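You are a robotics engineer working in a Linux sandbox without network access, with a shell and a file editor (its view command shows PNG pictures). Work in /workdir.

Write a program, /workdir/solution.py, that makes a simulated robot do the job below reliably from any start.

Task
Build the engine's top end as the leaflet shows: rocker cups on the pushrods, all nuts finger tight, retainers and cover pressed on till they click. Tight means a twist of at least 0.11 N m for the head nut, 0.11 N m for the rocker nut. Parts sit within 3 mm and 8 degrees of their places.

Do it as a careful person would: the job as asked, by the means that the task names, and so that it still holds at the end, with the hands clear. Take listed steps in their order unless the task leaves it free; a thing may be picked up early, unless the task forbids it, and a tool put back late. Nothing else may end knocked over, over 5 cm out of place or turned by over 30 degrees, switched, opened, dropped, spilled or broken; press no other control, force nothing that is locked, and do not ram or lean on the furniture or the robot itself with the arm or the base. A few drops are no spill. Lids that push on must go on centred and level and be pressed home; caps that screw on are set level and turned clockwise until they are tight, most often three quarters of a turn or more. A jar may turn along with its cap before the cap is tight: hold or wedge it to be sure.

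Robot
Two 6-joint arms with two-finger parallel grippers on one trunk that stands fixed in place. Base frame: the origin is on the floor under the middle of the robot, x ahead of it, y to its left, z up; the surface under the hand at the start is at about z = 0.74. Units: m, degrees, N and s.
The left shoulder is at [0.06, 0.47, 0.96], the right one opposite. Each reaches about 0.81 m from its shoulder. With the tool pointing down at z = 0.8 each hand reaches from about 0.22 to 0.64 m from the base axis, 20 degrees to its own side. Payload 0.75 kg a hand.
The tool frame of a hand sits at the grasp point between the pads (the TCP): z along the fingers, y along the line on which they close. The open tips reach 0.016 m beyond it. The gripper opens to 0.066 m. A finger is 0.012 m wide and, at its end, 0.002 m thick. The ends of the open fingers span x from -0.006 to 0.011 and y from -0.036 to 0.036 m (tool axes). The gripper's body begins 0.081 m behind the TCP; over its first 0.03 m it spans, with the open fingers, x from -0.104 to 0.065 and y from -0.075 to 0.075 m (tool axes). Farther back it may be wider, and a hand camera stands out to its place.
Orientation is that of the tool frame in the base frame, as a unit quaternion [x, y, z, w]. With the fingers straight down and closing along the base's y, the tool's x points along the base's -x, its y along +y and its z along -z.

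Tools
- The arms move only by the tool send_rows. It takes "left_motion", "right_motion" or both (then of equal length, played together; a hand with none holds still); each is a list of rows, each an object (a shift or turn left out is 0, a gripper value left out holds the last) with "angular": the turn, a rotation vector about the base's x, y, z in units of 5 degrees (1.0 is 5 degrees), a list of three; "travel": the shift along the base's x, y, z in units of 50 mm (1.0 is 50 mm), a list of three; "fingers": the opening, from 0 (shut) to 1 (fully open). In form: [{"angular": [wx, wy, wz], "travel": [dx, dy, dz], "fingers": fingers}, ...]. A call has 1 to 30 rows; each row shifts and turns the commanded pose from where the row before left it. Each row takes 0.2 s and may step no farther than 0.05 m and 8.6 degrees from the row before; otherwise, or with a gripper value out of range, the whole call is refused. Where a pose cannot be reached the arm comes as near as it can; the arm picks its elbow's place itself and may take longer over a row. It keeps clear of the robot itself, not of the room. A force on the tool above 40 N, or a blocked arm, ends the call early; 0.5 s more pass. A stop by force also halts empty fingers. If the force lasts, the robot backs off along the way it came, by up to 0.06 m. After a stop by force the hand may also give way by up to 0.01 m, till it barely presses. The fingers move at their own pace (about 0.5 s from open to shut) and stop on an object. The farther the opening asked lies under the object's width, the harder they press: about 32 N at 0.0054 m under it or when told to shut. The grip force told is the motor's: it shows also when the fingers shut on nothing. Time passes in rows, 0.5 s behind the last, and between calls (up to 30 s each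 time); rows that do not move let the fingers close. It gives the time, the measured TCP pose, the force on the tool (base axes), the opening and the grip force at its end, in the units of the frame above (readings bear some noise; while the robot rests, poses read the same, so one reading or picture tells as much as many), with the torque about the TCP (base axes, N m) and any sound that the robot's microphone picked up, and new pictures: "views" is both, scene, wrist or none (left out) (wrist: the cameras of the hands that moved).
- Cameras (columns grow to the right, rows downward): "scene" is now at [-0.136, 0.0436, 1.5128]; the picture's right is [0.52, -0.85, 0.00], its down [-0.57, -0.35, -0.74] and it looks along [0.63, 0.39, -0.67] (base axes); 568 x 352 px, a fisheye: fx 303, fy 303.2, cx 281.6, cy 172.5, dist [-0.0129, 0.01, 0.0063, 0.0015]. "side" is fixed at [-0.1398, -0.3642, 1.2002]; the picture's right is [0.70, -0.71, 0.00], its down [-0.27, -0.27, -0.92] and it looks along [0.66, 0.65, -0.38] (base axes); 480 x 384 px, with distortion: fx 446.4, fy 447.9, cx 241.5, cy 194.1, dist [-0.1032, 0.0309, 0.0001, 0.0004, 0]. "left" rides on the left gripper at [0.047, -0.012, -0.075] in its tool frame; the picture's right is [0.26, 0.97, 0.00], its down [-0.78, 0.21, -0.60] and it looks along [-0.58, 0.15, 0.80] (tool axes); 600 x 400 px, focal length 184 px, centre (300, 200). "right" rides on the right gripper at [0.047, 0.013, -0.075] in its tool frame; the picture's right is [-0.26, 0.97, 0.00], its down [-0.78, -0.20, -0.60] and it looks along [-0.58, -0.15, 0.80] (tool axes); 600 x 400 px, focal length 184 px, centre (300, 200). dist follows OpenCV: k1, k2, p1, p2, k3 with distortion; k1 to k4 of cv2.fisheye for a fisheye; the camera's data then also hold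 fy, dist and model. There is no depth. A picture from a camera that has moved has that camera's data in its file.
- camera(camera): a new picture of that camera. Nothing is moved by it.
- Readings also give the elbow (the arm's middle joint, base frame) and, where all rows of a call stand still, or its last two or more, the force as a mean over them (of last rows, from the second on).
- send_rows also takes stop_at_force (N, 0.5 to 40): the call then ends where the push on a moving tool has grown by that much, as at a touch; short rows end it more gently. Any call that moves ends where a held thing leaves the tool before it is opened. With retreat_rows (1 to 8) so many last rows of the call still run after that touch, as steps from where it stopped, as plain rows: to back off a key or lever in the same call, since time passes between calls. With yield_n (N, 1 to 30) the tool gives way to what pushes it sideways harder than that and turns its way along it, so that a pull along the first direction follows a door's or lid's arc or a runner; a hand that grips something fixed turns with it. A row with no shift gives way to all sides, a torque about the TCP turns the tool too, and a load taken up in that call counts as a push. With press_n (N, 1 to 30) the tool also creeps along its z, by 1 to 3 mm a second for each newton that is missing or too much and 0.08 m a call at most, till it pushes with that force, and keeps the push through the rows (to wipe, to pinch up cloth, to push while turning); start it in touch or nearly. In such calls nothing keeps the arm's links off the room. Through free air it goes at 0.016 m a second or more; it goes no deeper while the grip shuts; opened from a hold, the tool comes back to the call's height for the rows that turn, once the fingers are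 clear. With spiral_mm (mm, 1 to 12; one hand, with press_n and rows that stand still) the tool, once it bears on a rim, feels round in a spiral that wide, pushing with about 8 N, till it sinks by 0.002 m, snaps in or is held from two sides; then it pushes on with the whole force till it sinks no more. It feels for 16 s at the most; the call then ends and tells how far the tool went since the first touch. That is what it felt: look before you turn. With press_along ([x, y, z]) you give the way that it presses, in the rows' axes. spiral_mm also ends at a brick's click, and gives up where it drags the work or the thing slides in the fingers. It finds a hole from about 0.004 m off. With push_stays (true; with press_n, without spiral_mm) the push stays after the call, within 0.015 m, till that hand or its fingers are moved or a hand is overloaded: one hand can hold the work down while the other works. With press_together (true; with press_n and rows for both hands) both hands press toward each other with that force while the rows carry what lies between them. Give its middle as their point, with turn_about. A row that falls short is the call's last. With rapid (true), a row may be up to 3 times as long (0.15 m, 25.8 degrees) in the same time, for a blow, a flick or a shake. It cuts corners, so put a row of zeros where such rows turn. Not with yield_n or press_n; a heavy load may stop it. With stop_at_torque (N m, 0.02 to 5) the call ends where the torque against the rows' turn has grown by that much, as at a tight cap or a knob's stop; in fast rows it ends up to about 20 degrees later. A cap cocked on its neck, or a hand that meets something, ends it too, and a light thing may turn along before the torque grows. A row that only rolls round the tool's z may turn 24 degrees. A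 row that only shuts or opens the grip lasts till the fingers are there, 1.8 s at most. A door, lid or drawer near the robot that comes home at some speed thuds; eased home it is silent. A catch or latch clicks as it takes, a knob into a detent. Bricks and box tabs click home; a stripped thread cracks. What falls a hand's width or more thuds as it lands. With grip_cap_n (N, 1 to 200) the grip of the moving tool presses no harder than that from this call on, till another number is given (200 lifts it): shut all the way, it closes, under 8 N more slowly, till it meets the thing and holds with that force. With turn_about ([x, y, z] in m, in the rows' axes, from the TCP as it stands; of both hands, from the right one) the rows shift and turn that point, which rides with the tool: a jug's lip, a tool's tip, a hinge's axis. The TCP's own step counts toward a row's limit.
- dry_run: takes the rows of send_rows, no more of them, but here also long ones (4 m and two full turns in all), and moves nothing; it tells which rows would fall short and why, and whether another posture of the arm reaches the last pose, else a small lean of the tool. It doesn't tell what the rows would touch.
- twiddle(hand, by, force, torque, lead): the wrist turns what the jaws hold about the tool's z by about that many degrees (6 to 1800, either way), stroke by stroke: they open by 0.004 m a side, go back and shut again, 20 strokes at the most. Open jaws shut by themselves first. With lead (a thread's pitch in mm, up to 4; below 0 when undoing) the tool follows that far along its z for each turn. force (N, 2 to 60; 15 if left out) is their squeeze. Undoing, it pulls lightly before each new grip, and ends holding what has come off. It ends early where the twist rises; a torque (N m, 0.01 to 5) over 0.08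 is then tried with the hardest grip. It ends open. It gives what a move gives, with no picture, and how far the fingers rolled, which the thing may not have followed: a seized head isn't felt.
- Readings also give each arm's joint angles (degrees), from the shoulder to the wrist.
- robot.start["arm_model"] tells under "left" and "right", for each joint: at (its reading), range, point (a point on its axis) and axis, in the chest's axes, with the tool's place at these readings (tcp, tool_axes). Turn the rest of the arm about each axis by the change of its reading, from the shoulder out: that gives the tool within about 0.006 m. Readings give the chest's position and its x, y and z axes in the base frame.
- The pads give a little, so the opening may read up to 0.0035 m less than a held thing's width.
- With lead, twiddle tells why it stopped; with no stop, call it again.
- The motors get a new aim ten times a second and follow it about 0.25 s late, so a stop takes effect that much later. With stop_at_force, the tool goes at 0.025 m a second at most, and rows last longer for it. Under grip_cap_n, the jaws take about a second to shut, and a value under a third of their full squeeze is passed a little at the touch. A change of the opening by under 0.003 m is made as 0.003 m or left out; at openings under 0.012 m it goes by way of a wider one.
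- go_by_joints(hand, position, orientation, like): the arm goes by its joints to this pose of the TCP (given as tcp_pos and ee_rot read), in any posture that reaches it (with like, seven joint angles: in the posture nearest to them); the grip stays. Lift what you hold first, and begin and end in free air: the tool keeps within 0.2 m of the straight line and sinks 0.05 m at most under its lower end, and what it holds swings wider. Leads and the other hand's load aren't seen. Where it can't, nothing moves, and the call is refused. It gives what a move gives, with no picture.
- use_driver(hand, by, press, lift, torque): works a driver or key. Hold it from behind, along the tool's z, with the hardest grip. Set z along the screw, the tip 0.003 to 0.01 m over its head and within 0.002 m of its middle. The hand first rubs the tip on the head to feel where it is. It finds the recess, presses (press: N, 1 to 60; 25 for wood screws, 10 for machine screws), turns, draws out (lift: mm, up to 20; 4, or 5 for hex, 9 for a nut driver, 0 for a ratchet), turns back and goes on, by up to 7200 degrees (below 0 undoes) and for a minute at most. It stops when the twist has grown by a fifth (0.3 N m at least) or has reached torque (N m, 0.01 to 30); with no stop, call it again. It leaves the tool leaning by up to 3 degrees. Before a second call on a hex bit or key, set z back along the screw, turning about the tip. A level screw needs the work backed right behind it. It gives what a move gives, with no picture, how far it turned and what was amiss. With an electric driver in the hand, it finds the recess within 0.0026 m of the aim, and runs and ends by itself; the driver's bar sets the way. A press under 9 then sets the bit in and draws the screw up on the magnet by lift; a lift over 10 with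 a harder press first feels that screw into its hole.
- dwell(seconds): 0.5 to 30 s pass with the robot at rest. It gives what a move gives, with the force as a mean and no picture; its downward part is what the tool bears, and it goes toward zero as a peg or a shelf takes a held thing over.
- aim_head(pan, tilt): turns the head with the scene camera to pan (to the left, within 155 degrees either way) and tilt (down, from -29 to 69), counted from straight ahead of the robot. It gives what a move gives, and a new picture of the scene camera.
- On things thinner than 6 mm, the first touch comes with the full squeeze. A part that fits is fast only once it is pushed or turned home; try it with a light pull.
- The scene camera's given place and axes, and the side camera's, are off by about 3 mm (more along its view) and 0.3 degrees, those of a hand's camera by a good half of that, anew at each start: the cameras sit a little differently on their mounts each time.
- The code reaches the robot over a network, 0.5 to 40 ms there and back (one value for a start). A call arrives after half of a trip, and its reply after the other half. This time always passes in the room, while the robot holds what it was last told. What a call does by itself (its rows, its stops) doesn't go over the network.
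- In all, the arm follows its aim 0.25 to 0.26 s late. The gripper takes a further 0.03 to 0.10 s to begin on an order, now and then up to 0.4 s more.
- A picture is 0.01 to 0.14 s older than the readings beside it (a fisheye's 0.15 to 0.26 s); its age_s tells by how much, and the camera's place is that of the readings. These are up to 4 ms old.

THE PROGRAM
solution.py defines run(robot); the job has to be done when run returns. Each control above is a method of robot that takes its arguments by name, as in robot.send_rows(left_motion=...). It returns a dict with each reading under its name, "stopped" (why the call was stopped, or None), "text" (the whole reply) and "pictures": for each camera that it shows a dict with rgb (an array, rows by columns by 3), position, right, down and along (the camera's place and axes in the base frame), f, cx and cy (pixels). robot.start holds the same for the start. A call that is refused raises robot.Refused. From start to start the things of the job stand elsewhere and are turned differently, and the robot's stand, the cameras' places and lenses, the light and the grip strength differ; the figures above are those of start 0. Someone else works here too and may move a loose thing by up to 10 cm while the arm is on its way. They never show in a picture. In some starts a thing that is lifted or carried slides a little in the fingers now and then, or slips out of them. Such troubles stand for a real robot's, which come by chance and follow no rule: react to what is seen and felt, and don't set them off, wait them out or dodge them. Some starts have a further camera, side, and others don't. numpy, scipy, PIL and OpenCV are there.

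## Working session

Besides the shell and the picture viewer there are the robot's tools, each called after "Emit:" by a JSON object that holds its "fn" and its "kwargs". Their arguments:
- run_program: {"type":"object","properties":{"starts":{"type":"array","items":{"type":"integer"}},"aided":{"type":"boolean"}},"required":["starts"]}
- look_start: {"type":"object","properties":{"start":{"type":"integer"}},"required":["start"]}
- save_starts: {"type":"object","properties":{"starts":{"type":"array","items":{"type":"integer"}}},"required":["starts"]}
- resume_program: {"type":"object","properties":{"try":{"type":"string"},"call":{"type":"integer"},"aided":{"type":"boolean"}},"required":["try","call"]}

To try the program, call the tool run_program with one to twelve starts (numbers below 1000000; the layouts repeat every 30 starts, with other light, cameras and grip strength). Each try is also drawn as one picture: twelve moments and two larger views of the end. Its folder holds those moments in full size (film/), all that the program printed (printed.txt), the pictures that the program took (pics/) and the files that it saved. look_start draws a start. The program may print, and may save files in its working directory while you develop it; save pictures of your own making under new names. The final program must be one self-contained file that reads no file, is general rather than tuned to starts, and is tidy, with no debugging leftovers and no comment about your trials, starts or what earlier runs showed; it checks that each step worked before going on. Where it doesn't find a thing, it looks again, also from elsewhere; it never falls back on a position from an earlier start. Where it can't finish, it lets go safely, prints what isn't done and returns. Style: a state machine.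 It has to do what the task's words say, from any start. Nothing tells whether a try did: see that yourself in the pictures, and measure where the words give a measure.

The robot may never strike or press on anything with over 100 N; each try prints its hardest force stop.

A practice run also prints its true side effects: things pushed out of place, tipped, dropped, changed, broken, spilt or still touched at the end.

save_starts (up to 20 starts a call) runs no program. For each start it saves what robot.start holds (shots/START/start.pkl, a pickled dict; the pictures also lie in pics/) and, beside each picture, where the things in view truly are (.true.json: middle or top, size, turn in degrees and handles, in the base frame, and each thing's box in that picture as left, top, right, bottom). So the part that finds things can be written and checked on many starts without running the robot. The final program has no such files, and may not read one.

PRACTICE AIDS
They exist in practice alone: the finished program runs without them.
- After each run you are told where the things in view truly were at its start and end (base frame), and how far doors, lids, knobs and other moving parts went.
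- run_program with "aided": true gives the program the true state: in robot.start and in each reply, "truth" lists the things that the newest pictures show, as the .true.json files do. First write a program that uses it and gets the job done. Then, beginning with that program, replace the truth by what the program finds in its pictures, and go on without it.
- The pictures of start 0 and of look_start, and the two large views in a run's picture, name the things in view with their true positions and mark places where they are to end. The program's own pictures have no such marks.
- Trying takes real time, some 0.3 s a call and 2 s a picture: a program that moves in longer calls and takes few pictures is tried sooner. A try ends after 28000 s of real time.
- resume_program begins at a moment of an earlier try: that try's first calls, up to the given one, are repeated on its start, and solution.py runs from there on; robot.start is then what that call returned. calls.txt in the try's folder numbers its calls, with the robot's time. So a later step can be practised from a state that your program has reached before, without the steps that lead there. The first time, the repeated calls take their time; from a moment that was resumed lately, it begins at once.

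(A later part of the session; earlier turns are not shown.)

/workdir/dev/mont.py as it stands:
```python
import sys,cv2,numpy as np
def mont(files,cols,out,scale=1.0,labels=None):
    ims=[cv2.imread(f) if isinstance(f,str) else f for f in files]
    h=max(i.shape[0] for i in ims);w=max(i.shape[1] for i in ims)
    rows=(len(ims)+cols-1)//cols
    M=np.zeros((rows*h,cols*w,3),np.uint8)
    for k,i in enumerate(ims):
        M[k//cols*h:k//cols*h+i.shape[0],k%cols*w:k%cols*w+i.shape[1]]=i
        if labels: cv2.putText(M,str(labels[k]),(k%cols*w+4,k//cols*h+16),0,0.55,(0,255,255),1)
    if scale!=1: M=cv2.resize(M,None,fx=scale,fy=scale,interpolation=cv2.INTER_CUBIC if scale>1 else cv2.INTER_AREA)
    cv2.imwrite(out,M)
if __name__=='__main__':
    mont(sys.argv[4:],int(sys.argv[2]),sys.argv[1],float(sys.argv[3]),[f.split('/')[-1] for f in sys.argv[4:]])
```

```bash
cd /workdir/dev; python3 ov.py 050_start84 "60-61" all 1.05 2 | tail -1; cp ../tmp/m.png ../tmp/m1.png; python3 ov.py 050_start82 "25-25 27-29" 180,20,420,220 1.31 4 raw | tail -1;  python3 -c "
import cv2,numpy as np
a=cv2.imread('/workdir/tmp/m1.png');b=cv2.imread('/workdir/tmp/m.png');w=min(a.shape[1],b.shape[1]);cv2.imwrite('/workdir/tmp/m.png',np.vstack([a[:,:w],b[:,:w]]))"; cat ov.py; sed -n '/^class Kind/,/^ROD_ENDS/p' ../src/c_parts.py
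```

```text
"""ov.py run 'n n n' [box x0,y0,x1,y1] [scale] [cols] [raw]"""
import sys,pickle,cv2,numpy as np,glob
from mont import mont
d=glob.glob('/workdir/runs/'+sys.argv[1])[0];ns=sys.argv[2].split()
have=sorted(int(f[-8:-4]) for f in glob.glob(d+'/ov_*.pkl'))
N=[]
for n in ns:
    if '-' in n: a,b=map(int,n.split('-'));N+=[h for h in have if a<=h<=b]
    elif int(n) in have: N.append(int(n))
box=np.array([int(x) for x in (sys.argv[3] if len(sys.argv)>3 and sys.argv[3]!='all' else '0,0,600,400').split(',')]);s=float(sys.argv[4]) if len(sys.argv)>4 else 1;cols=int(sys.argv[5]) if len(sys.argv)>5 else 3
ims=[]
for n in N:
    uv,names,png=pickle.load(open(d+'/ov_%04d.pkl'%n,'rb'));im=cv2.imdecode(png,1)
    im=(255*(im/255.)**.8).astype(np.uint8)
    c=cv2.resize(im[box[1]:box[3],box[0]:box[2]],None,fx=s,fy=s,interpolation=cv2.INTER_CUBIC)
    if len(sys.argv)<=6:
      for k,U in enumerate(uv):
        for u in U: cv2.circle(c,tuple((((np.clip(u,-999,999)-box[:2]+.5)*s-.5)*8).astype(int)),5 if s<2 else 8,[(0,0,255),(0,255,0),(255,255,0),(255,0,255),(0,255,255)][k%5],-1,cv2.LINE_AA,3)
    ims.append(cv2.rotate(c,cv2.ROTATE_180))
mont(ims,cols,'/workdir/tmp/m.png',1,N)
class Kind:
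    """A sort of thing: how it looks, and how the fingers take it."""

    def __init__(self, name, shape, height, period=None, rest=0.0, tints=(), width=0.0, closings=None,
                 at=(0.0, 0.0), low=0.0, pinch=(3.3, 15.0), spare=12.0, force=200, tilt=0, weight=0.0, pitch=0.0, clicks=False,
                 rise=30.0, ups=(UP,), even=False, topple=18):
        self.name, self.shape, self.height = name, shape, height
        self.skin = shape.skin()
        self.size = np.ptp(self.skin, axis=0).max()
        self.middle = (self.skin.min(0) + self.skin.max(0)) / 2
        self.period = period and period * DEG    # the turn after which it looks the same; None if it is round
        self.keyed = (period or 0) >= 180        # it goes on one way round only
        self.rest = rest                         # height of its origin over the table, where it is laid out
        self.tints = tints                       # colour, points that show it, weight
        self.width = width                       # between the pads
        self.closings = closings                 # headings of the line on which the fingers close; None for any
        self.at = np.array([*at, 0.0])           # the middle of the grip, seen from above
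        self.low = low                           # how far over its origin the fingertips stay
        self.pinch = np.array([pinch[0], 0.0, pinch[1]])    # the point of the tool that comes over or on that middle
        self.spare = spare                       # the fingers come this much wider than the part
        self.force = force
        self.tilt = tilt                         # the best lean of the hand, in degrees
        self.weight = weight
        self.rise = rise                         # that frees it from what it stands in
        self.pitch = pitch                       # of its thread
        self.clicks = clicks                     # it is pressed on till it clicks
        self.rests = [resting(self.skin, up) for up in ups]    # the ways in which it may come to lie
        self.even = even                         # its two ends are alike
        self.topple = topple * DEG               # let go at this lean from a way of lying, it still settles into it
        self.over_end = frame((0, 0, height), np.diag([1.0, -1.0, -1.0]))


BLOCK = Kind("block", block_shape(), STUD, 360, DECK, [("metal", disc(50, 0), 1), ("blue", disc(95, -75, 70), 4)])
TRAY = Kind("tray", tray_shape(), 35, 360, 10, [("wood", disc(115, 0), 1)], at=(3, 89))
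LEAFLET = Kind("leaflet", leaflet_shape(), 262, 360, 0, [("paper", disc(60, 40) * (2.5, 0.3, 1), 1)])
PLINTH = Kind("robot", Shape().solid(-150, 172, -700, 700, 760, 836).rod(60, 470, 100, 836, 960), 0)
STAND = Kind("stand", Shape().solid(-60, 60, -50, 50, -14, 0), 0, 180, 14)
GASKET = Kind("gasket", gasket_shape(), 2, 360, 14, [("copper", disc(55, 2), 1)],
              39.5, (90, 270), (0, 32.25), -3.5, (3.0, 12.0), 9.0, 14)
CYLINDER_HEAD = Kind("head", head_shape(), 89, 360, 0, [("metal", disc(60, HEAD), 1), ("table", disc(110, 0, 90), 0.5)],
                     55.5, (0, 180), (0, -1.5), HEAD + 8, (3.3, 12.0), 11.0, tilt=32, weight=7.0)
COVER = Kind("cover", Shape().box(-38, 38, -44, 44, 0, 74).rod(0, 0, 14, 74, 88.8, foot=True), 88.8, 180, 0,
             [("red", disc(40, 55), 1)], 28, low=75.5, pinch=(2.0, 10.0), spare=16.0, clicks=True, ups=(UP, SIDE, (1, 0, 0)))
DOWEL = Kind("dowel", Shape().rod(0, 0, 4.9, 0.6, 19.2, top=False, foot=True).ring(0, 0, 20, 4.25, 16), 20, width=10, low=11,
             ups=(UP, SIDE), even=True, topple=12)
HEAD_NUT = Kind("head nut", nut_shape(7.35, 4.85, 22, 8.55), 22, 60, width=13, closings=range(30, 360, 60), low=7, pinch=(0.0, 8.0),
                pitch=1.25, ups=(UP, (0, 1, -0.1)))
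SPRING = Kind("spring", Shape().rod(0, 0, 9.5, 1, 22.4, foot=True).ring(0, 0, 22.4, 7.7, 20), 22, width=19.5, low=9, pinch=(2.5, 10.0),
              ups=(UP, SIDE), even=True)
RETAINER = Kind("retainer", Shape().rod(0, 0, 9.9, 0, 7.8, foot=True).ring(0, 0, 7.8, 3.5), 8, width=19.8, low=3.0, clicks=True,
                ups=(UP, SIDE), even=True, topple=36)
PUSHROD = Kind("pushrod", rod_shape((3, 107)), 110, width=6, low=85, pinch=(3.0, 7.0), spare=14.0, rise=50.0, ups=(SIDE,), even=True, topple=45)
ROCKER = Kind("rocker", rocker_shape(), 15, 360, width=14.9, closings=(0, 180), low=2.5, pinch=(3.0, 12.0), spare=11.0,
              ups=(UP, (1, 0, 0), (-1, 0, 0), (0, 0.06, -1)), topple=36)
ROCKER_NUT = Kind("rocker nut", nut_shape(7.95, 3.55, 14), 14, 60, width=13.8, closings=range(30, 360, 60), low=3, pinch=(0.0, 10.0),
                  pitch=1.0, ups=(UP, SIDE), even=True)
ROD_ENDS = rod_shape((3, 21), (98, 107))
```

View /workdir/tmp/m.png

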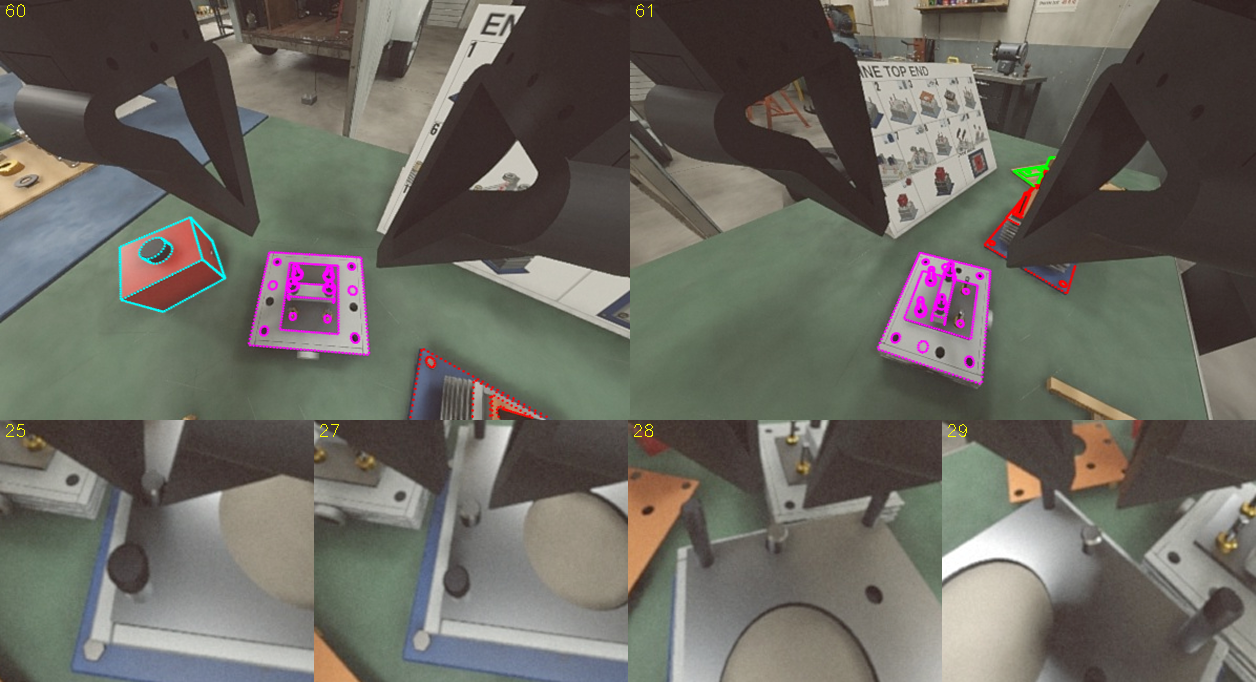

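```bash
cd /workdir; grep -n ">>" runs/050_start78/log.txt | grep -v "heard\|torque\|twist" | cut -c1-200 | head; n=$(grep -n ">>.*force" runs/050_start78/log.txt | head -1 | cut -d: -f1); sed -n "$((n-9)),$((n+10))p" runs/050_start78/log.txt | sed 's/ \+/ /g' | cut -c1-230; cat > dev/chk.py <<'EOF'
import glob,re,sys,collections
S=collections.defaultdict(list)
for f in sum([glob.glob('/workdir/runs/%s/log.txt'%p) for p in sys.argv[1:]],[]):
    last=''
    for l in open(f):
        m=re.match(r'== \d+ check (.*?) left',l)
        if m:
            k=m.group(1).replace(' ','')[:7];s=re.findall(' '+k+r':([\d.]+)',last)
            S[k].append(float(s[-1]) if s else -1)
        elif not l.startswith('=='): last=l
for k,v in S.items(): print(k,len(v),'hidden',v.count(-1),sorted(x for x in v if x>0)[:10])
EOF
python3 dev/chk.py '046*' '050*' '037*'
```

```text
91:    >> 65 stopped in row 9 (left hand): the held thing left the tool; the commanded pose is now the measured one
636:    >> 451 stopped in row 7 (left hand): the held thing left the tool; the commanded pose is now the measured one
809:    >> 572 stopped in row 10 (left hand): the force on the tool passed its limit at 40 N (the readings are from after the stop); the commanded pose is now the measured one
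893:    >> 630 stopped in row 8 (left hand): the held thing left the tool; the commanded pose is now the measured one
 566 t1342 line err [ 0.3 -0.2 1.4] [-0.4 0.1 -0.4] F[-3 3 2] gap 26.2/0N tray:0.63 rockern:0.69 
 567 t1344 line err [ 1.2 -1.6 0.9] [-0.6 0.3 0.1] F[-3 5 1] gap 26.2/0N tray:0.69 rockern:0.70 
 568 t1346 line err [ 0.9 -1. 1.2] [-0.4 0.3 0.2] F[ 1 0 -1] gap 26.2/0N tray:0.69 rockern:0.71 
 569 t1347 fingers F[ 3 -4 1] gap 12.9/33N 
== 569 lift rocker nut left 2 tries 0 cpu 176
 570 t1349 line err [ 0.5 -0.9 -1.8] [-0.1 -0.1 0.1] F[ 1 -2 -2] gap 12.9/33N tray:0.56 rockern:0.79 held [ 2.9 0. 21.7] 12 
== 570 carry rocker nut left 2 tries 0 cpu 176
 571 t1354 travel err [ 3.6 -1.2 2.7] [-0.1 -0.3 -0. ] F[ 4 -2 0] gap 12.9/33N block:0.67 tray:0.73 head:0.59 rockern:0.81 held [ 2.7 0.1 21.8] 12 OFF [ 1.5 3.8 31. ] [ 0.4 -0.1 9.8]
== 571 start_nut rocker nut left 2 tries 0 cpu 177
 >> 572 stopped in row 10 (left hand): the force on the tool passed its limit at 40 N (the readings are from after the stop); the commanded pose is now the measured one
 574 t1358 line err [-0. -0.1 -0.6] [ 0. 0. -0.1] F[ 0 1 -1] gap 12.9/33N block:0.70 tray:0.71 head:0.54 rockern:0.69 held [ 2.7 0.1 21.8] 12 OFF [0.1 0. 7.9] [-0.3 0.1 9.8]
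 575 t1360 line err [-0.1 0.1 2.4] [ 0.1 -0. -0.2] F[-4 1 14] gap 12.9/33N block:0.68 tray:0.71 head:0.53 rockern:0.74 held [ 2.7 0.1 22. ] 12 OFF [-0.1 0. 6.5] [0. 0.1 9.8]
== 575 release rocker nut left 2 tries 0 cpu 178
 576 t1362 fingers F[1 0 1] gap 23.1/0N 
 577 t1364 line err [ 0.2 0.2 -0.3] [ 0.1 0.3 -0.1] F[ 0 0 -2] gap 23.1/0N block:0.70 tray:0.72 head:0.60 rockern:0.72 OFF [-0.1 0.2 6.3] [ 0.5 -0.1 10. ]
== 577 check rocker nut left 2 tries 0 cpu 179
== 577 approach rocker nut left 2 tries 1 cpu 179
 578 t1366 travel err [0.4 0.5 0.6] [ 0.1 -0. -0.2] F[-4 2 -1] gap 25.9/0N block:0.72 tray:0.83 head:0.62 rockern:0.63 OFF [-0. -0. 6.5] [ 0.6 -0.2 9.8]
 Grip yaw 60 tilt 0 rake 0 [21. 15. 87. -1. 79. 1.] [458. 318.1 911.1] [ 0.5 -0.6 -79.5]
== 578 grasp rocker nut left 2 tries 1 cpu 179
dowel 56 hidden 0 [0.29, 0.31, 0.34, 0.36, 0.37, 0.37, 0.39, 0.41, 0.41, 0.42]
gasket 27 hidden 0 [0.67, 0.74, 0.76, 0.78, 0.79, 0.81, 0.82, 0.83, 0.84, 0.84]
head 26 hidden 0 [0.61, 0.62, 0.62, 0.63, 0.63, 0.64, 0.64, 0.65, 0.65, 0.65]
headnut 112 hidden 0 [0.38, 0.39, 0.4, 0.42, 0.43, 0.43, 0.43, 0.45, 0.47, 0.47]
spring 52 hidden 0 [0.63, 0.64, 0.65, 0.66, 0.7, 0.7, 0.7, 0.71, 0.72, 0.72]
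retaine 52 hidden 0 [0.4, 0.69, 0.69, 0.7, 0.7, 0.71, 0.71, 0.72, 0.72, 0.72]
pushrod 52 hidden 0 [0.27, 0.39, 0.46, 0.47, 0.55, 0.56, 0.57, 0.57, 0.58, 0.58]
rocker 50 hidden 0 [0.43, 0.45, 0.47, 0.5, 0.5, 0.5, 0.51, 0.52, 0.52, 0.52]
rockern 82 hidden 0 [0.49, 0.56, 0.56, 0.57, 0.57, 0.57, 0.57, 0.59, 0.6, 0.6]
cover 23 hidden 0 [0.75, 0.77, 0.77, 0.8, 0.82, 0.82, 0.83, 0.84, 0.84, 0.84]
```

```bash
cd /workdir; wc -l src/*; cat src/k_work.py
```

```text
   105 src/a_math.py
   147 src/b_shape.py
   241 src/c_parts.py
   228 src/d_vision.py
   200 src/e_arm.py
   279 src/f_world.py
   122 src/g_find.py
   186 src/h_hand.py
   137 src/i_survey.py
   153 src/j_plan.py
   560 src/k_work.py
  2358 total
# ------------------------------------------------------------------ the work

TIGHT = 0.11        # N m
LIFTABLE = 435.0    # the longest lever at which the shoulder lifts the cylinder head
TRIES = 16


class Job:
    """One part and its seat, which is given in the frame of the thing that it goes on."""

    def __init__(self, thing, base, seat, gates, stop):
        self.thing, self.kind, self.base, self.seat = thing, thing.kind, base, seat
        self.gates = gates    # the heights over its seat at which the part meets a stud or a hole
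        self.stop = stop      # the height to which the hand lowers it
        self.until = stop     # and where it lets go, if the hand cannot follow so far
        self.yaw = 0.0
        self.bias = (0, 0)    # how far beside its seat it is aimed
        self.home = None      # where it was laid out
        self.refuted = []     # spots that looked like it, and were something else
        self.fast = not (self.kind.pitch or self.kind.clicks)
        self.tries = 0
        self.idle = []        # the wrist's twist while the nut runs freely
        self.strokes = 0


def list_jobs(kit):
    block, head = kit[BLOCK][0], kit[CYLINDER_HEAD][0]
    steps = [(DOWEL, block, DOWEL_HOLES, -8.0, (8.0,), -1.5),
             (GASKET, block, [(0, 0)], 0.0, (STUD, 12.0), 4.5),
             (CYLINDER_HEAD, block, [(0, 0)], 2.0, (STUD - 2, 10.0), -3.0),
             (HEAD_NUT, block, STUDS, HEAD + 2, (STUD - HEAD - 2,), 7.2),
             (SPRING, head, VALVES, HEAD + 5.4, (32.1, 7.0), -1.0),
             (RETAINER, head, VALVES, HEAD + 27.8, (9.7,), 0.0),
             (PUSHROD, head, PUSHROD_HOLES, -37.5, (HEAD + 42.9, 39.5), -1.0),
             (ROCKER, head, ROCKER_STUDS, HEAD + 39.0, (18.9,), -1.0),
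             (ROCKER_NUT, head, ROCKER_STUDS, HEAD + 51.5, (6.4,), 6.3),
             (COVER, head, [(0, 0)], HEAD, (68.0, 6.5), -1.0)]
    return [Job(thing, base, flat(x, y, z), gates, stop)
            for kind, base, places, z, gates, stop in steps for thing, (x, y) in zip(kit[kind], places)]


def likeliest(misses):
    """Where to aim next, after a part has landed on a rim at each of these offsets from its seat."""
    grid = np.mgrid[-2:2.1:0.2, -2:2.1:0.2].reshape(2, -1).T
    odds = np.exp(-(grid ** 2).sum(1) / 0.8)
    for miss in misses:
        odds *= 1 - 0.7 * np.exp(-((grid - miss) ** 2).sum(1) / 0.8)
    return grid[odds.argmax()]


class Builder:
    """The state machine. Each state is a method that does one step, checks it, and names the next state."""

    def __init__(self, robot):
        self.robot = robot
        self.hand = Hand(robot)
        self.arm, self.world = self.hand.arm, self.hand.world
        self.scout = Scout(robot, self.hand)
        self.jobs, self.job = [], None
        self.state = "survey"

    def step(self):
        try:
            self.state = getattr(self, self.state)()
        except (Trouble, self.robot.Refused, ValueError) as trouble:
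            print(f"{self.state}: {trouble}")
            if self.job is None or self.state in ("give_up", "finish"):
                self.state = "report"
            else:
                self.job.tries += 1
                self.state = "recover" if self.job.tries < TRIES else "give_up"

    # what the states share

    def seat(self):
        return self.world.pose(self.job.base) @ self.job.seat

    def offset(self):
        """The part's pose, seen from its seat."""
        return inverse(self.seat()) @ self.world.pose(self.job.thing)

    def height(self):
        return self.offset()[2, 3]

    def aside(self):
        return norm(self.offset()[:2, 3])

    def aim(self, height):
        """The tool's pose that holds the part at this height over its seat."""
        return self.seat() @ flat(*self.job.bias, height, self.job.yaw) @ inverse(self.job.thing.pose)

    def is_threaded(self):
        """Whether the part sits on its stud or in its hole, however far down."""
        return self.aside() < 3.5 and self.height() < self.job.gates[0] + 1.5 and lean(self.offset()) < 12 * DEG

    def is_home(self):
        turn = abs(heading(self.offset())) if self.job.kind.keyed else 0.0
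        return is_seen(self.job.thing) and self.aside() < 2.5 and self.height() < 2.8 and max(lean(self.offset()), turn) < 7 * DEG

    def move_part(self, height, free=False):
        self.hand.line(self.aim(height), 3.0, self.job.thing.pose[:3, 3], look=True, free=free)

    def line_up(self, height, within, free=True):
        return self.hand.home_in(lambda: self.aim(height), within, 2.0, 5, point=self.job.thing.pose[:3, 3], free=free)

    def sink(self, goal, stride=12.0):
        """Lowers the part in strides; tells whether it got near the goal."""
        while True:
            start = self.height()
            self.move_part(max(goal, start - stride))
            if self.height() < goal + 2.5:
                return True
            if self.height() > start - 1.3:
                return False

    def feel(self):
        """Lets the part find its way off a rim."""
        self.arm.spiral()
        self.shaken()
        self.hand.look()

    def shaken(self, share=1.0):
        """The block stands loose, and may shift when it is pushed."""
        self.world.loosen(self.block, share * slack((0.5, 0.5, 0.02), (0.01, 0.01, 0.3)))

    def shut(self):
        kind = self.job.kind
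        self.hand.fingers(0, grip_cap_n=kind.force)
        self.hand.grip_gap = self.arm.gap
        if not -3.6 - 3 * (not self.grip.serves and kind is ROCKER) < self.arm.gap - self.grip.width < 2.4:
            self.world.shunned.append(self.world.tool())
            self.job.refuted += [carry(self.world.pose(self.job.thing), kind.middle)] * (self.arm.gap < 2)
            self.job.thing.least = SEEN
            raise Trouble(f"the fingers missed the {kind.name}")

    def plan_grip(self, give=0.0):
        job, world, thing, kind = self.job, self.world, self.job.thing, self.job.kind
        pose, threaded = world.pose(thing), self.is_threaded()
        room = Room(world, [thing] + [other for other in world.things if other.kind is STAND and kind is GASKET], give)
        if lean(pose) < 40 * DEG:
            target = raised(self.seat(), max(job.stop, 0)) if kind.keyed and not threaded else None
            return choose_grip(world, room, thing, [0] if kind.pitch and threaded else range(0, 52, 4), target)
        ends = [choose_side_grip(world, room, kind, end) for end in [pose] + [pose @ kind.over_end] * kind.even]
        if ends[-1][0] < ends[0][0]:
            world.turn_over(thing)
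        return min(ends, key=lambda end: end[0])[1]

    def set_down(self):
        """Lets go of the part in the open, and returns the pose in which it should settle there."""
        hand, world, thing, opening = self.hand, self.world, self.job.thing, min(OPEN, self.arm.gap + 7)
        tool, pose = choose_spot(world, thing, self.scout.ground, opening)
        hand.travel(raised(tool, 25))
        hand.home_in(lambda: tool, 4.0, 1.2, 3, 4.0, free=False)
        world.lay(thing, pose)
        if thing.kind.weight:
            hand.bear(0.0)
            self.arm.relax()
        hand.fingers(opening)
        tool = world.tool()
        back = -tool[:3, 2] * (1, 1, abs(tool[2, 1]) < 0.5)    # a finger that lies over the part tips it back as it leaves
        hand.line(frame(tool[:3, 3] + 18 * unit(back), tool[:3, :3]), 3.0, free=False)
        self.withdraw()
        return pose

    def pull_out(self):
        rise = self.job.gates[0] + 12 - self.height() if self.aside() < 15 else 15.0
        self.hand.line(self.hand.drawn_in(raised(self.world.tool(), max(rise, 3.0))), 5.0, look=True, free=False)

    def view_seat(self):
        self.hand.view(self.job.thing, stances_round(self.seat()[:3, 3] + self.job.kind.height * UP, (0, 30), (45, 70), (0, 15)))

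    def withdraw(self, spare=22.0):
        """Draws the open fingers up till they are over the part."""
        world, thing = self.world, self.job.thing
        top = carry(world.pose(thing), thing.kind.skin)[:, 2].max()
        rise = np.clip(top + spare - carry(world.tool(), (0, 0, TIP))[2], 5, 90)
        self.hand.line(self.hand.drawn_in(raised(world.tool(), rise)), 6.0, look=True, free=False)

    # the states

    def survey(self):
        self.scout.clear_view()
        kit = self.scout.find_kit()
        self.scout.gauge_arm(kit)
        self.block, self.tray = kit[BLOCK][0], kit[TRAY][0]
        self.scout.turned_round(self.block)
        self.jobs = list_jobs(kit)
        return "next"

    def next(self):
        if not self.jobs:
            return "finish"
        self.job, self.world.shunned = self.jobs[0], []
        thing = self.job.thing
        if not thing.watched:
            thing.watched = True
            self.world.loosen(thing, slack((0.7, 0.7, 0.1), (0.2, 0.2, 1)))
        self.job.home = self.world.pose(thing)
        return "approach"

    def approach(self):
        """Brings the open fingers over the part, and makes sure that it is there."""
        hand, world, thing, kind = self.hand, self.world, self.job.thing, self.job.kind
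        grip = self.plan_grip() or self.plan_grip(give=4.0)
        if grip is None:
            print(f"approach: there is no way to grip the {kind.name} as it seems to lie")
            self.job.refuted.append(carry(world.pose(thing), kind.middle))
            return "search"
        self.grip, planned = grip, world.pose(thing)
        hand.travel(self.grip.tool(planned, self.grip.depth + 30), self.grip.opening)
        if kind.keyed and kind.tints and kind is not COVER and not self.is_threaded() and self.scout.turned_round(thing):
            return "approach"
        if not is_seen(thing):
            return "search"
        change = difference(world.pose(thing), planned)
        return "approach" if norm(change[:3]) > 12 or kind.closings and norm(change[3:]) > 12 * DEG else "grasp"

    def search(self):
        """The part has been moved, or has fallen; it may have fallen into its place."""
        job, world, thing = self.job, self.world, self.job.thing
        job.tries += 1
        if job.tries >= TRIES:
            return "give_up"
        around, thing.least = world.pose(thing)[:3, 3], SEEN
        if self.aside() < 40:
            world.put(thing, job.base, job.seat @ flat(yaw=job.yaw), slack((0.7, 0.7, 1.5), (1, 1, 4)))
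            self.view_seat()
            if is_seen(thing):
                return "check" if job.fast and self.is_home() else "approach"
        else:
            around = (around + job.home[:3, 3]) / 2
        world.lay(thing, job.home)
        self.scout.find_again(thing, around, job.home, job.refuted)
        return "approach"

    def grasp(self):
        job, hand, world, thing, kind, grip = self.job, self.hand, self.world, self.job.thing, self.job.kind, self.grip
        hand.home_in(lambda: grip.tool(world.pose(thing), grip.depth + 5), 2.2, 3.0, 3, 8.0)
        if thing.support is not None and thing.support < 0.25:
            self.withdraw(40)
            return "search"
        hand.home_in(lambda: grip.tool(world.pose(thing)), 1.6, 1.3, 3, 4.0, free=False)
        threaded = self.is_threaded()
        if kind.pitch and threaded:
            return "screw"
        self.shut()
        if norm(difference(world.pose(thing), job.home)[:3]) < 8:
            job.home = world.pose(thing)
        world.pinch(thing, grip.spot)
        self.clicks, job.until = self.arm.clicks, job.stop
        if threaded:
            job.yaw = heading(self.offset()) if not kind.period else 0.0
            return "insert"
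        return "lift"

    def lift(self):
        job, hand, world = self.job, self.hand, self.world
        if job.kind.weight:
            self.slide_nearer(LIFTABLE - 20 * job.tries)
        start = world.tool()
        hand.bear(job.kind.weight)
        hand.line(raised(start, job.kind.rise), 5.0, look=True, free=False)
        world.loosen(self.tray, slack((0.2, 0.2, 0.01), (0.01, 0.01, 0.05)))
        if world.tool()[2, 3] < start[2, 3] + job.kind.rise / 2:
            hand.bear(0.0)
            hand.line(start, 5.0, look=True, free=False)
            job.tries += 1
            return "lift" if job.tries < TRIES else "give_up"
        if job.kind is GASKET and job.home[2, 3] < TABLE + 30 and not any(t.kind is STAND for t in world.things):
            world.add(STAND, job.home)
        return "carry" if self.grip.serves else "regrip"

    def regrip(self):
        """Sets the part down to take it anew; one that has fallen over is stood up on the way."""
        job = self.job
        job.tries += 1
        if job.tries >= TRIES:
            return "give_up"
        return "approach" if self.scout.look_close(job.thing, self.set_down()) else "search"

    def slide_nearer(self, limit):
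        """The shoulder cannot lift the cylinder head from far out, so it is first slid inward over the table."""
        hand, world = self.hand, self.world
        room, (points, sizes) = Room(world), hand.body([self.arm.gap])
        for _ in range(3):
            start = world.tool()
            best, inward = (lever(world, start) - 5, None), unit((world.chain.shoulder - start[:3, 3]) * (1, 1, 0))
            if best[0] < limit - 5:
                return
            for bearing in np.radians(range(-75, 76, 15)):
                for distance in range(6, 130, 6):
                    tool = frame(start[:3, 3] + distance * spin(bearing * UP) @ inward, start[:3, :3])
                    q = world.solve(tool, self.arm.q)
                    if q is None or abs(q[4]) < 7 * DEG or room.clearance(carry(raised(tool, 8), points), sizes) < 4:
                        break
                    cost = max(lever(world, tool), limit - 12) + 0.03 * distance
                    best = min(best, (cost, tool), key=lambda pair: pair[0])
            if best[1] is None:
                return
            hand.line(best[1], 4.0, look=True, free=False)

    def choose_yaw(self):
        """The handiest way round to bring the part down to where it is let go; None if the hand does not fit there."""
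        job, world, kind = self.job, self.world, self.job.kind
        room, best = Room(world), (math.inf, None)
        for job.yaw in [0.0] if kind.keyed else np.radians(range(0, 360, 10)):
            cost = stance_cost(world, room, self.aim(max(job.until, 0)), kind.width + 8, job.gates[0] + 10 - max(job.until, 0))
            bends = [world.wrist_bend(self.aim(height)) for height in (job.until, job.gates[0] + 22)]
            if cost is not None and not kind.keyed:
                cost += max(0.0, 25 - min(bends) / DEG)
            if cost is not None and kind is PUSHROD:
                back = inverse(world.pose(job.base))
                eye = (back @ self.aim(job.gates[0] + 15) @ world.mount)[:3, 3]
                cost += 3 * job.base.shape.hides(eye, carry(job.seat, [(0, 0, job.gates[0] + 15)]), 2.0)[0]
            if cost is not None and cost < best[0]:
                best = cost, job.yaw
        return best[1]

    def carry(self):
        job, hand, world, kind = self.job, self.hand, self.world, self.job.kind
        job.bias = (0, 0)
        for job.until in [job.stop] + [job.gates[0] - 28] * (kind is PUSHROD):
            yaw = self.choose_yaw()
            if yaw is not None:
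                break
        else:
            return "regrip"
        job.yaw = yaw
        hover = self.aim(job.gates[0] + 22)
        if kind is CYLINDER_HEAD:
            beside = [frame(hover[:3, 3] + distance * spin(bearing * UP)[:, 0], hover[:3, :3])
                      for distance in (110, 150) for bearing in np.radians(range(0, 360, 20))]
            hand.view(job.base, [tool for tool in beside if lever(world, tool) < LIFTABLE and abs(world.wrist_bend(tool)) > 10 * DEG])
        hand.travel(self.aim(job.gates[0] + 22))
        if job.base.support is not None and job.base.support < 0.25:
            raise Trouble(f"the {job.base.kind.name} is not where it was")
        return "start_nut" if kind.pitch else "insert"

    def insert(self):
        job = self.job
        for gate in job.gates:
            if job.until < gate < self.height() + 2.5 and job.kind is PUSHROD and gate == job.gates[0]:
                self.feed_rod(gate)
            elif job.until < gate < self.height() + 2.5:
                self.pass_gate(gate, gate == job.gates[0])
        near = max(job.until, 0) + (4.5 if job.kind.clicks else 3)
        if not self.sink(job.until) and self.height() > near and job.kind is not PUSHROD:
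            self.feel()
            if self.height() > near:
                raise Trouble(f"the {job.kind.name} does not go home")
        return "press" if job.kind.clicks else "release"

    def pass_gate(self, gate, first):
        """Gets the part over the tip of a stud, or into the mouth of a hole. A hard push on the rim would swing it
        round between the pads, so it is rather lifted and aimed anew."""
        job, misses = self.job, []
        within = 2.5 if first and job.kind is COVER else 0.6
        if not first and self.height() > gate + 5:
            self.sink(gate + 3)
        for attempt in range(8):
            if first or attempt or self.aside() > 1.0:
                self.line_up(gate + 3, within, first)
            misses.append(self.offset()[:2, 3])
            if self.sink(max(gate - 6, job.stop), 8.0 if job.kind.tints else 4.0) or self.height() < gate - 3:
                return
            if attempt % 4 == 3:
                self.feel()
                if self.height() < gate - 3:
                    return
            if lean(self.offset()) > 10 * DEG:
                raise Trouble(f"the {job.kind.name} has swung round in the fingers")
            job.bias = likeliest(misses)
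        raise Trouble(f"the {job.kind.name} does not go on")

    def feed_rod(self, gate):
        """A pushrod that is pushed beside its hole skids off, so it goes down by steps that hardly press."""
        for _ in range(6):
            if self.height() < gate + 15:
                self.move_part(gate + 22)
            self.world.sight_rod(self.hand.picture, self.job.thing)
            self.line_up(gate + 9, 1.5)
            self.line_up(gate + 4, 0.8)
            stalls = 2 * (self.height() > gate + 6.5)
            while stalls < 2 and self.aside() < (1.6 if self.height() > gate - 2 else 3.0):
                start = self.height()
                self.move_part(start - (3.5 if start > gate - 7 else 7.0))
                stalls = stalls + 1 if self.height() > start - 1.3 else 0
                if self.height() < gate - 12:
                    return
            if stalls == 2:
                self.world.touched_down(self.job.thing, 0.8 * (self.height() - gate - 0.5))
        raise Trouble("the pushrod does not find its hole")

    def start_nut(self):
        """Sets a nut on the tip of its stud."""
        job = self.job
        for _ in range(6):
            self.line_up(job.gates[0] + 2.2, 0.6)
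            self.move_part(job.stop - 2.0)
            if self.height() > job.stop + 1.0:
                self.move_part(job.stop - 3.0)
            if self.aside() < 0.85 and self.height() < job.stop + 1.2:
                upright = lean(inverse(self.seat()) @ self.world.tool() @ frame(axes=pointing(0))) < 3.5 * DEG
                return "screw" if upright and abs(job.thing.pose[0, 3]) < 2.5 else "release"
        raise Trouble(f"the {job.kind.name} does not sit on its stud")

    def over_nut(self):
        """The upright pose of the tool, nearest to the present one, that grips the nut by two flats."""
        pose, yaw = self.world.pose(self.job.thing), facing(self.world.tool())
        return grip_pose(self.job.kind, pose, pointing(yaw + wrap(heading(pose) - yaw, 60 * DEG)))

    def take_nut(self):
        if not self.hand.held:
            miss = difference(self.world.tool(), self.over_nut())
            if norm(miss[:2]) > 1.0 or abs(miss[2]) > 1.5 or norm(miss[3:5]) > 2 * DEG or abs(miss[5]) > 7 * DEG:
                self.hand.home_in(self.over_nut, 1.0, 1.5, 3, free=False)
            self.shut()

    def leave_nut(self, height):
        job = self.job
        pose = job.seat @ flat(z=max(height, 0.0), yaw=facing(self.world.tool()) - heading(self.seat()))
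        self.world.put(job.thing, job.base, pose, slack((0.15, 0.15, 0.8), (0.3, 0.3, 14)))
        self.shaken(0.4)

    def roll_limit(self, way):
        """How far the last joint can turn one way before the hand's body meets something."""
        room, q = Room(self.world), self.arm.q.copy()
        while way * q[5] < 150 * DEG and room.clearance(carry(self.world.tool(q + way * np.eye(6)[5] * 0.2), BODY)) > 12:
            q[5] += way * 5 * DEG
        return q[5]

    def screw(self):
        """One stroke: the fingers roll the nut on, let go of it and roll back."""
        job, arm, kind = self.job, self.arm, self.job.kind
        self.take_nut()
        height, first, high = min(self.height(), job.stop), arm.q[5], self.roll_limit(1)
        free = arm.roll(self.roll_limit(-1), kind.pitch, stop_at_torque=0.08)
        job.idle += [arm.twist()] * free
        self.hand.note(False)
        self.leave_nut(height - kind.pitch * (first - arm.q[5]) / (2 * math.pi))
        arm.roll(high - (high - arm.aim[5]) % (60 * DEG), opening=kind.width + 9, look=True)
        self.hand.note(True)
        job.strokes += 1
        if not free and self.height() < 2.0:
            return "tighten"
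        if job.strokes % 14 == 0:
            raise Trouble(f"the {kind.name} does not run down")
        return "screw"

    def tighten(self):
        """Turns the nut on by small steps, till the wrist feels well over the twist asked for or the pads give way."""
        job, arm = self.job, self.arm
        self.take_nut()
        idle, gap, twists, best = max(np.median(job.idle or [0.04]), 0.0), arm.gap, [0.0], 0.0
        while len(twists) < 32 and best < 1.6 * TIGHT and arm.gap < gap + 0.7:
            arm.roll(arm.aim[5] - 2.5 * DEG)
            twists.append(arm.twist() - idle)
            best = np.mean(twists[-2:])
        job.fast = best > 1.25 * TIGHT
        self.hand.note(False)
        self.leave_nut(0.0)
        self.hand.fingers(job.kind.width + 9, look=not job.fast)
        if not job.fast:
            job.tries += 1
            return "screw" if job.tries < TRIES else "give_up"
        self.withdraw()
        return "check"

    def press(self):
        if self.arm.clicks == self.clicks:
            self.arm.press(32)
        self.job.fast = self.arm.clicks > self.clicks
        self.shaken()
        self.hand.note(False)
        return "release"

    def release(self):
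        job, hand = self.job, self.hand
        self.world.hand_over(job.thing, job.base)
        self.world.loosen(job.thing, slack((0.7, 0.7, 3.0 if job.kind is GASKET else 1.2), 0.7 if job.kind.tints else 2))
        if job.kind.weight:
            hand.bear(0.0)
            self.arm.relax()
        self.shaken()
        hand.fingers(min(OPEN, job.kind.width + 9))
        self.withdraw()
        return "check"

    def check(self):
        """Looks whether the part has stayed in its place."""
        job, world, thing, kind = self.job, self.world, self.job.thing, self.job.kind
        for again in (False, True):
            if again and not is_seen(thing):
                self.view_seat()
            if job.fast and not self.is_home():
                seat = self.seat() @ flat(yaw=0.0 if kind.keyed else heading(self.offset()))
                world.reconsider(self.hand.picture, thing, seat, slack((0.4, 0.4, 0.8), (1, 1, 2)), -0.08)
        if not is_seen(thing):
            return "search"
        if job.fast and self.is_home():
            if kind is CYLINDER_HEAD:
                world.put(thing, job.base, job.seat, slack((0.4, 0.4, 0.4), (0.1, 0.1, 0.3)))
            else:
                world.put(thing, job.base, job.seat @ flat(yaw=heading(self.offset())), slack(0.1, 0.1))
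                thing.watched = False
            self.jobs.pop(0)
            return "next"
        if kind.pitch and not job.fast and self.is_threaded():
            job.tries += 1
            return "approach" if job.tries < TRIES else "give_up"
        raise Trouble(f"the {kind.name} is not home")

    def recover(self):
        """Gets the hand back into free air, with the part or without it."""
        job, hand, world, thing = self.job, self.hand, self.world, self.job.thing
        self.arm.relax()
        hand.note(False)
        if hand.has_lost_hold():
            world.hand_over(thing, None)
            world.loosen(thing, slack(3, 5))
            hand.bear(0.0)
            hand.fingers(self.grip.opening)
            self.withdraw()
            return "search"
        if hand.held:
            self.pull_out()
            return "regrip" if not self.grip.serves or job.tries % 3 == 0 and not job.kind.tints else "carry"
        hand.fingers(min(OPEN, job.kind.width + job.kind.spare))
        self.withdraw()
        return "approach"

    def give_up(self):
        """Sets down what the hand holds, or leaves it where it is guided."""
        if self.hand.held and self.is_threaded():
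            self.release()
        elif self.hand.held and not self.hand.has_lost_hold():
            self.arm.relax()
            self.hand.note(False)
            self.pull_out()
            self.set_down()
        return "finish"

    def finish(self):
        self.hand.travel(LOOKOUT, look=False)
        return "report"

    def report(self):
        if self.job is None:
            print("Not done: nothing has been fitted.")
        elif self.jobs:
            print("Not done:", ", ".join(job.kind.name for job in self.jobs))
        else:
            print("The top end is built.")
        return None


def run(robot):
    builder = Builder(robot)
    while builder.state:
        builder.step()
```

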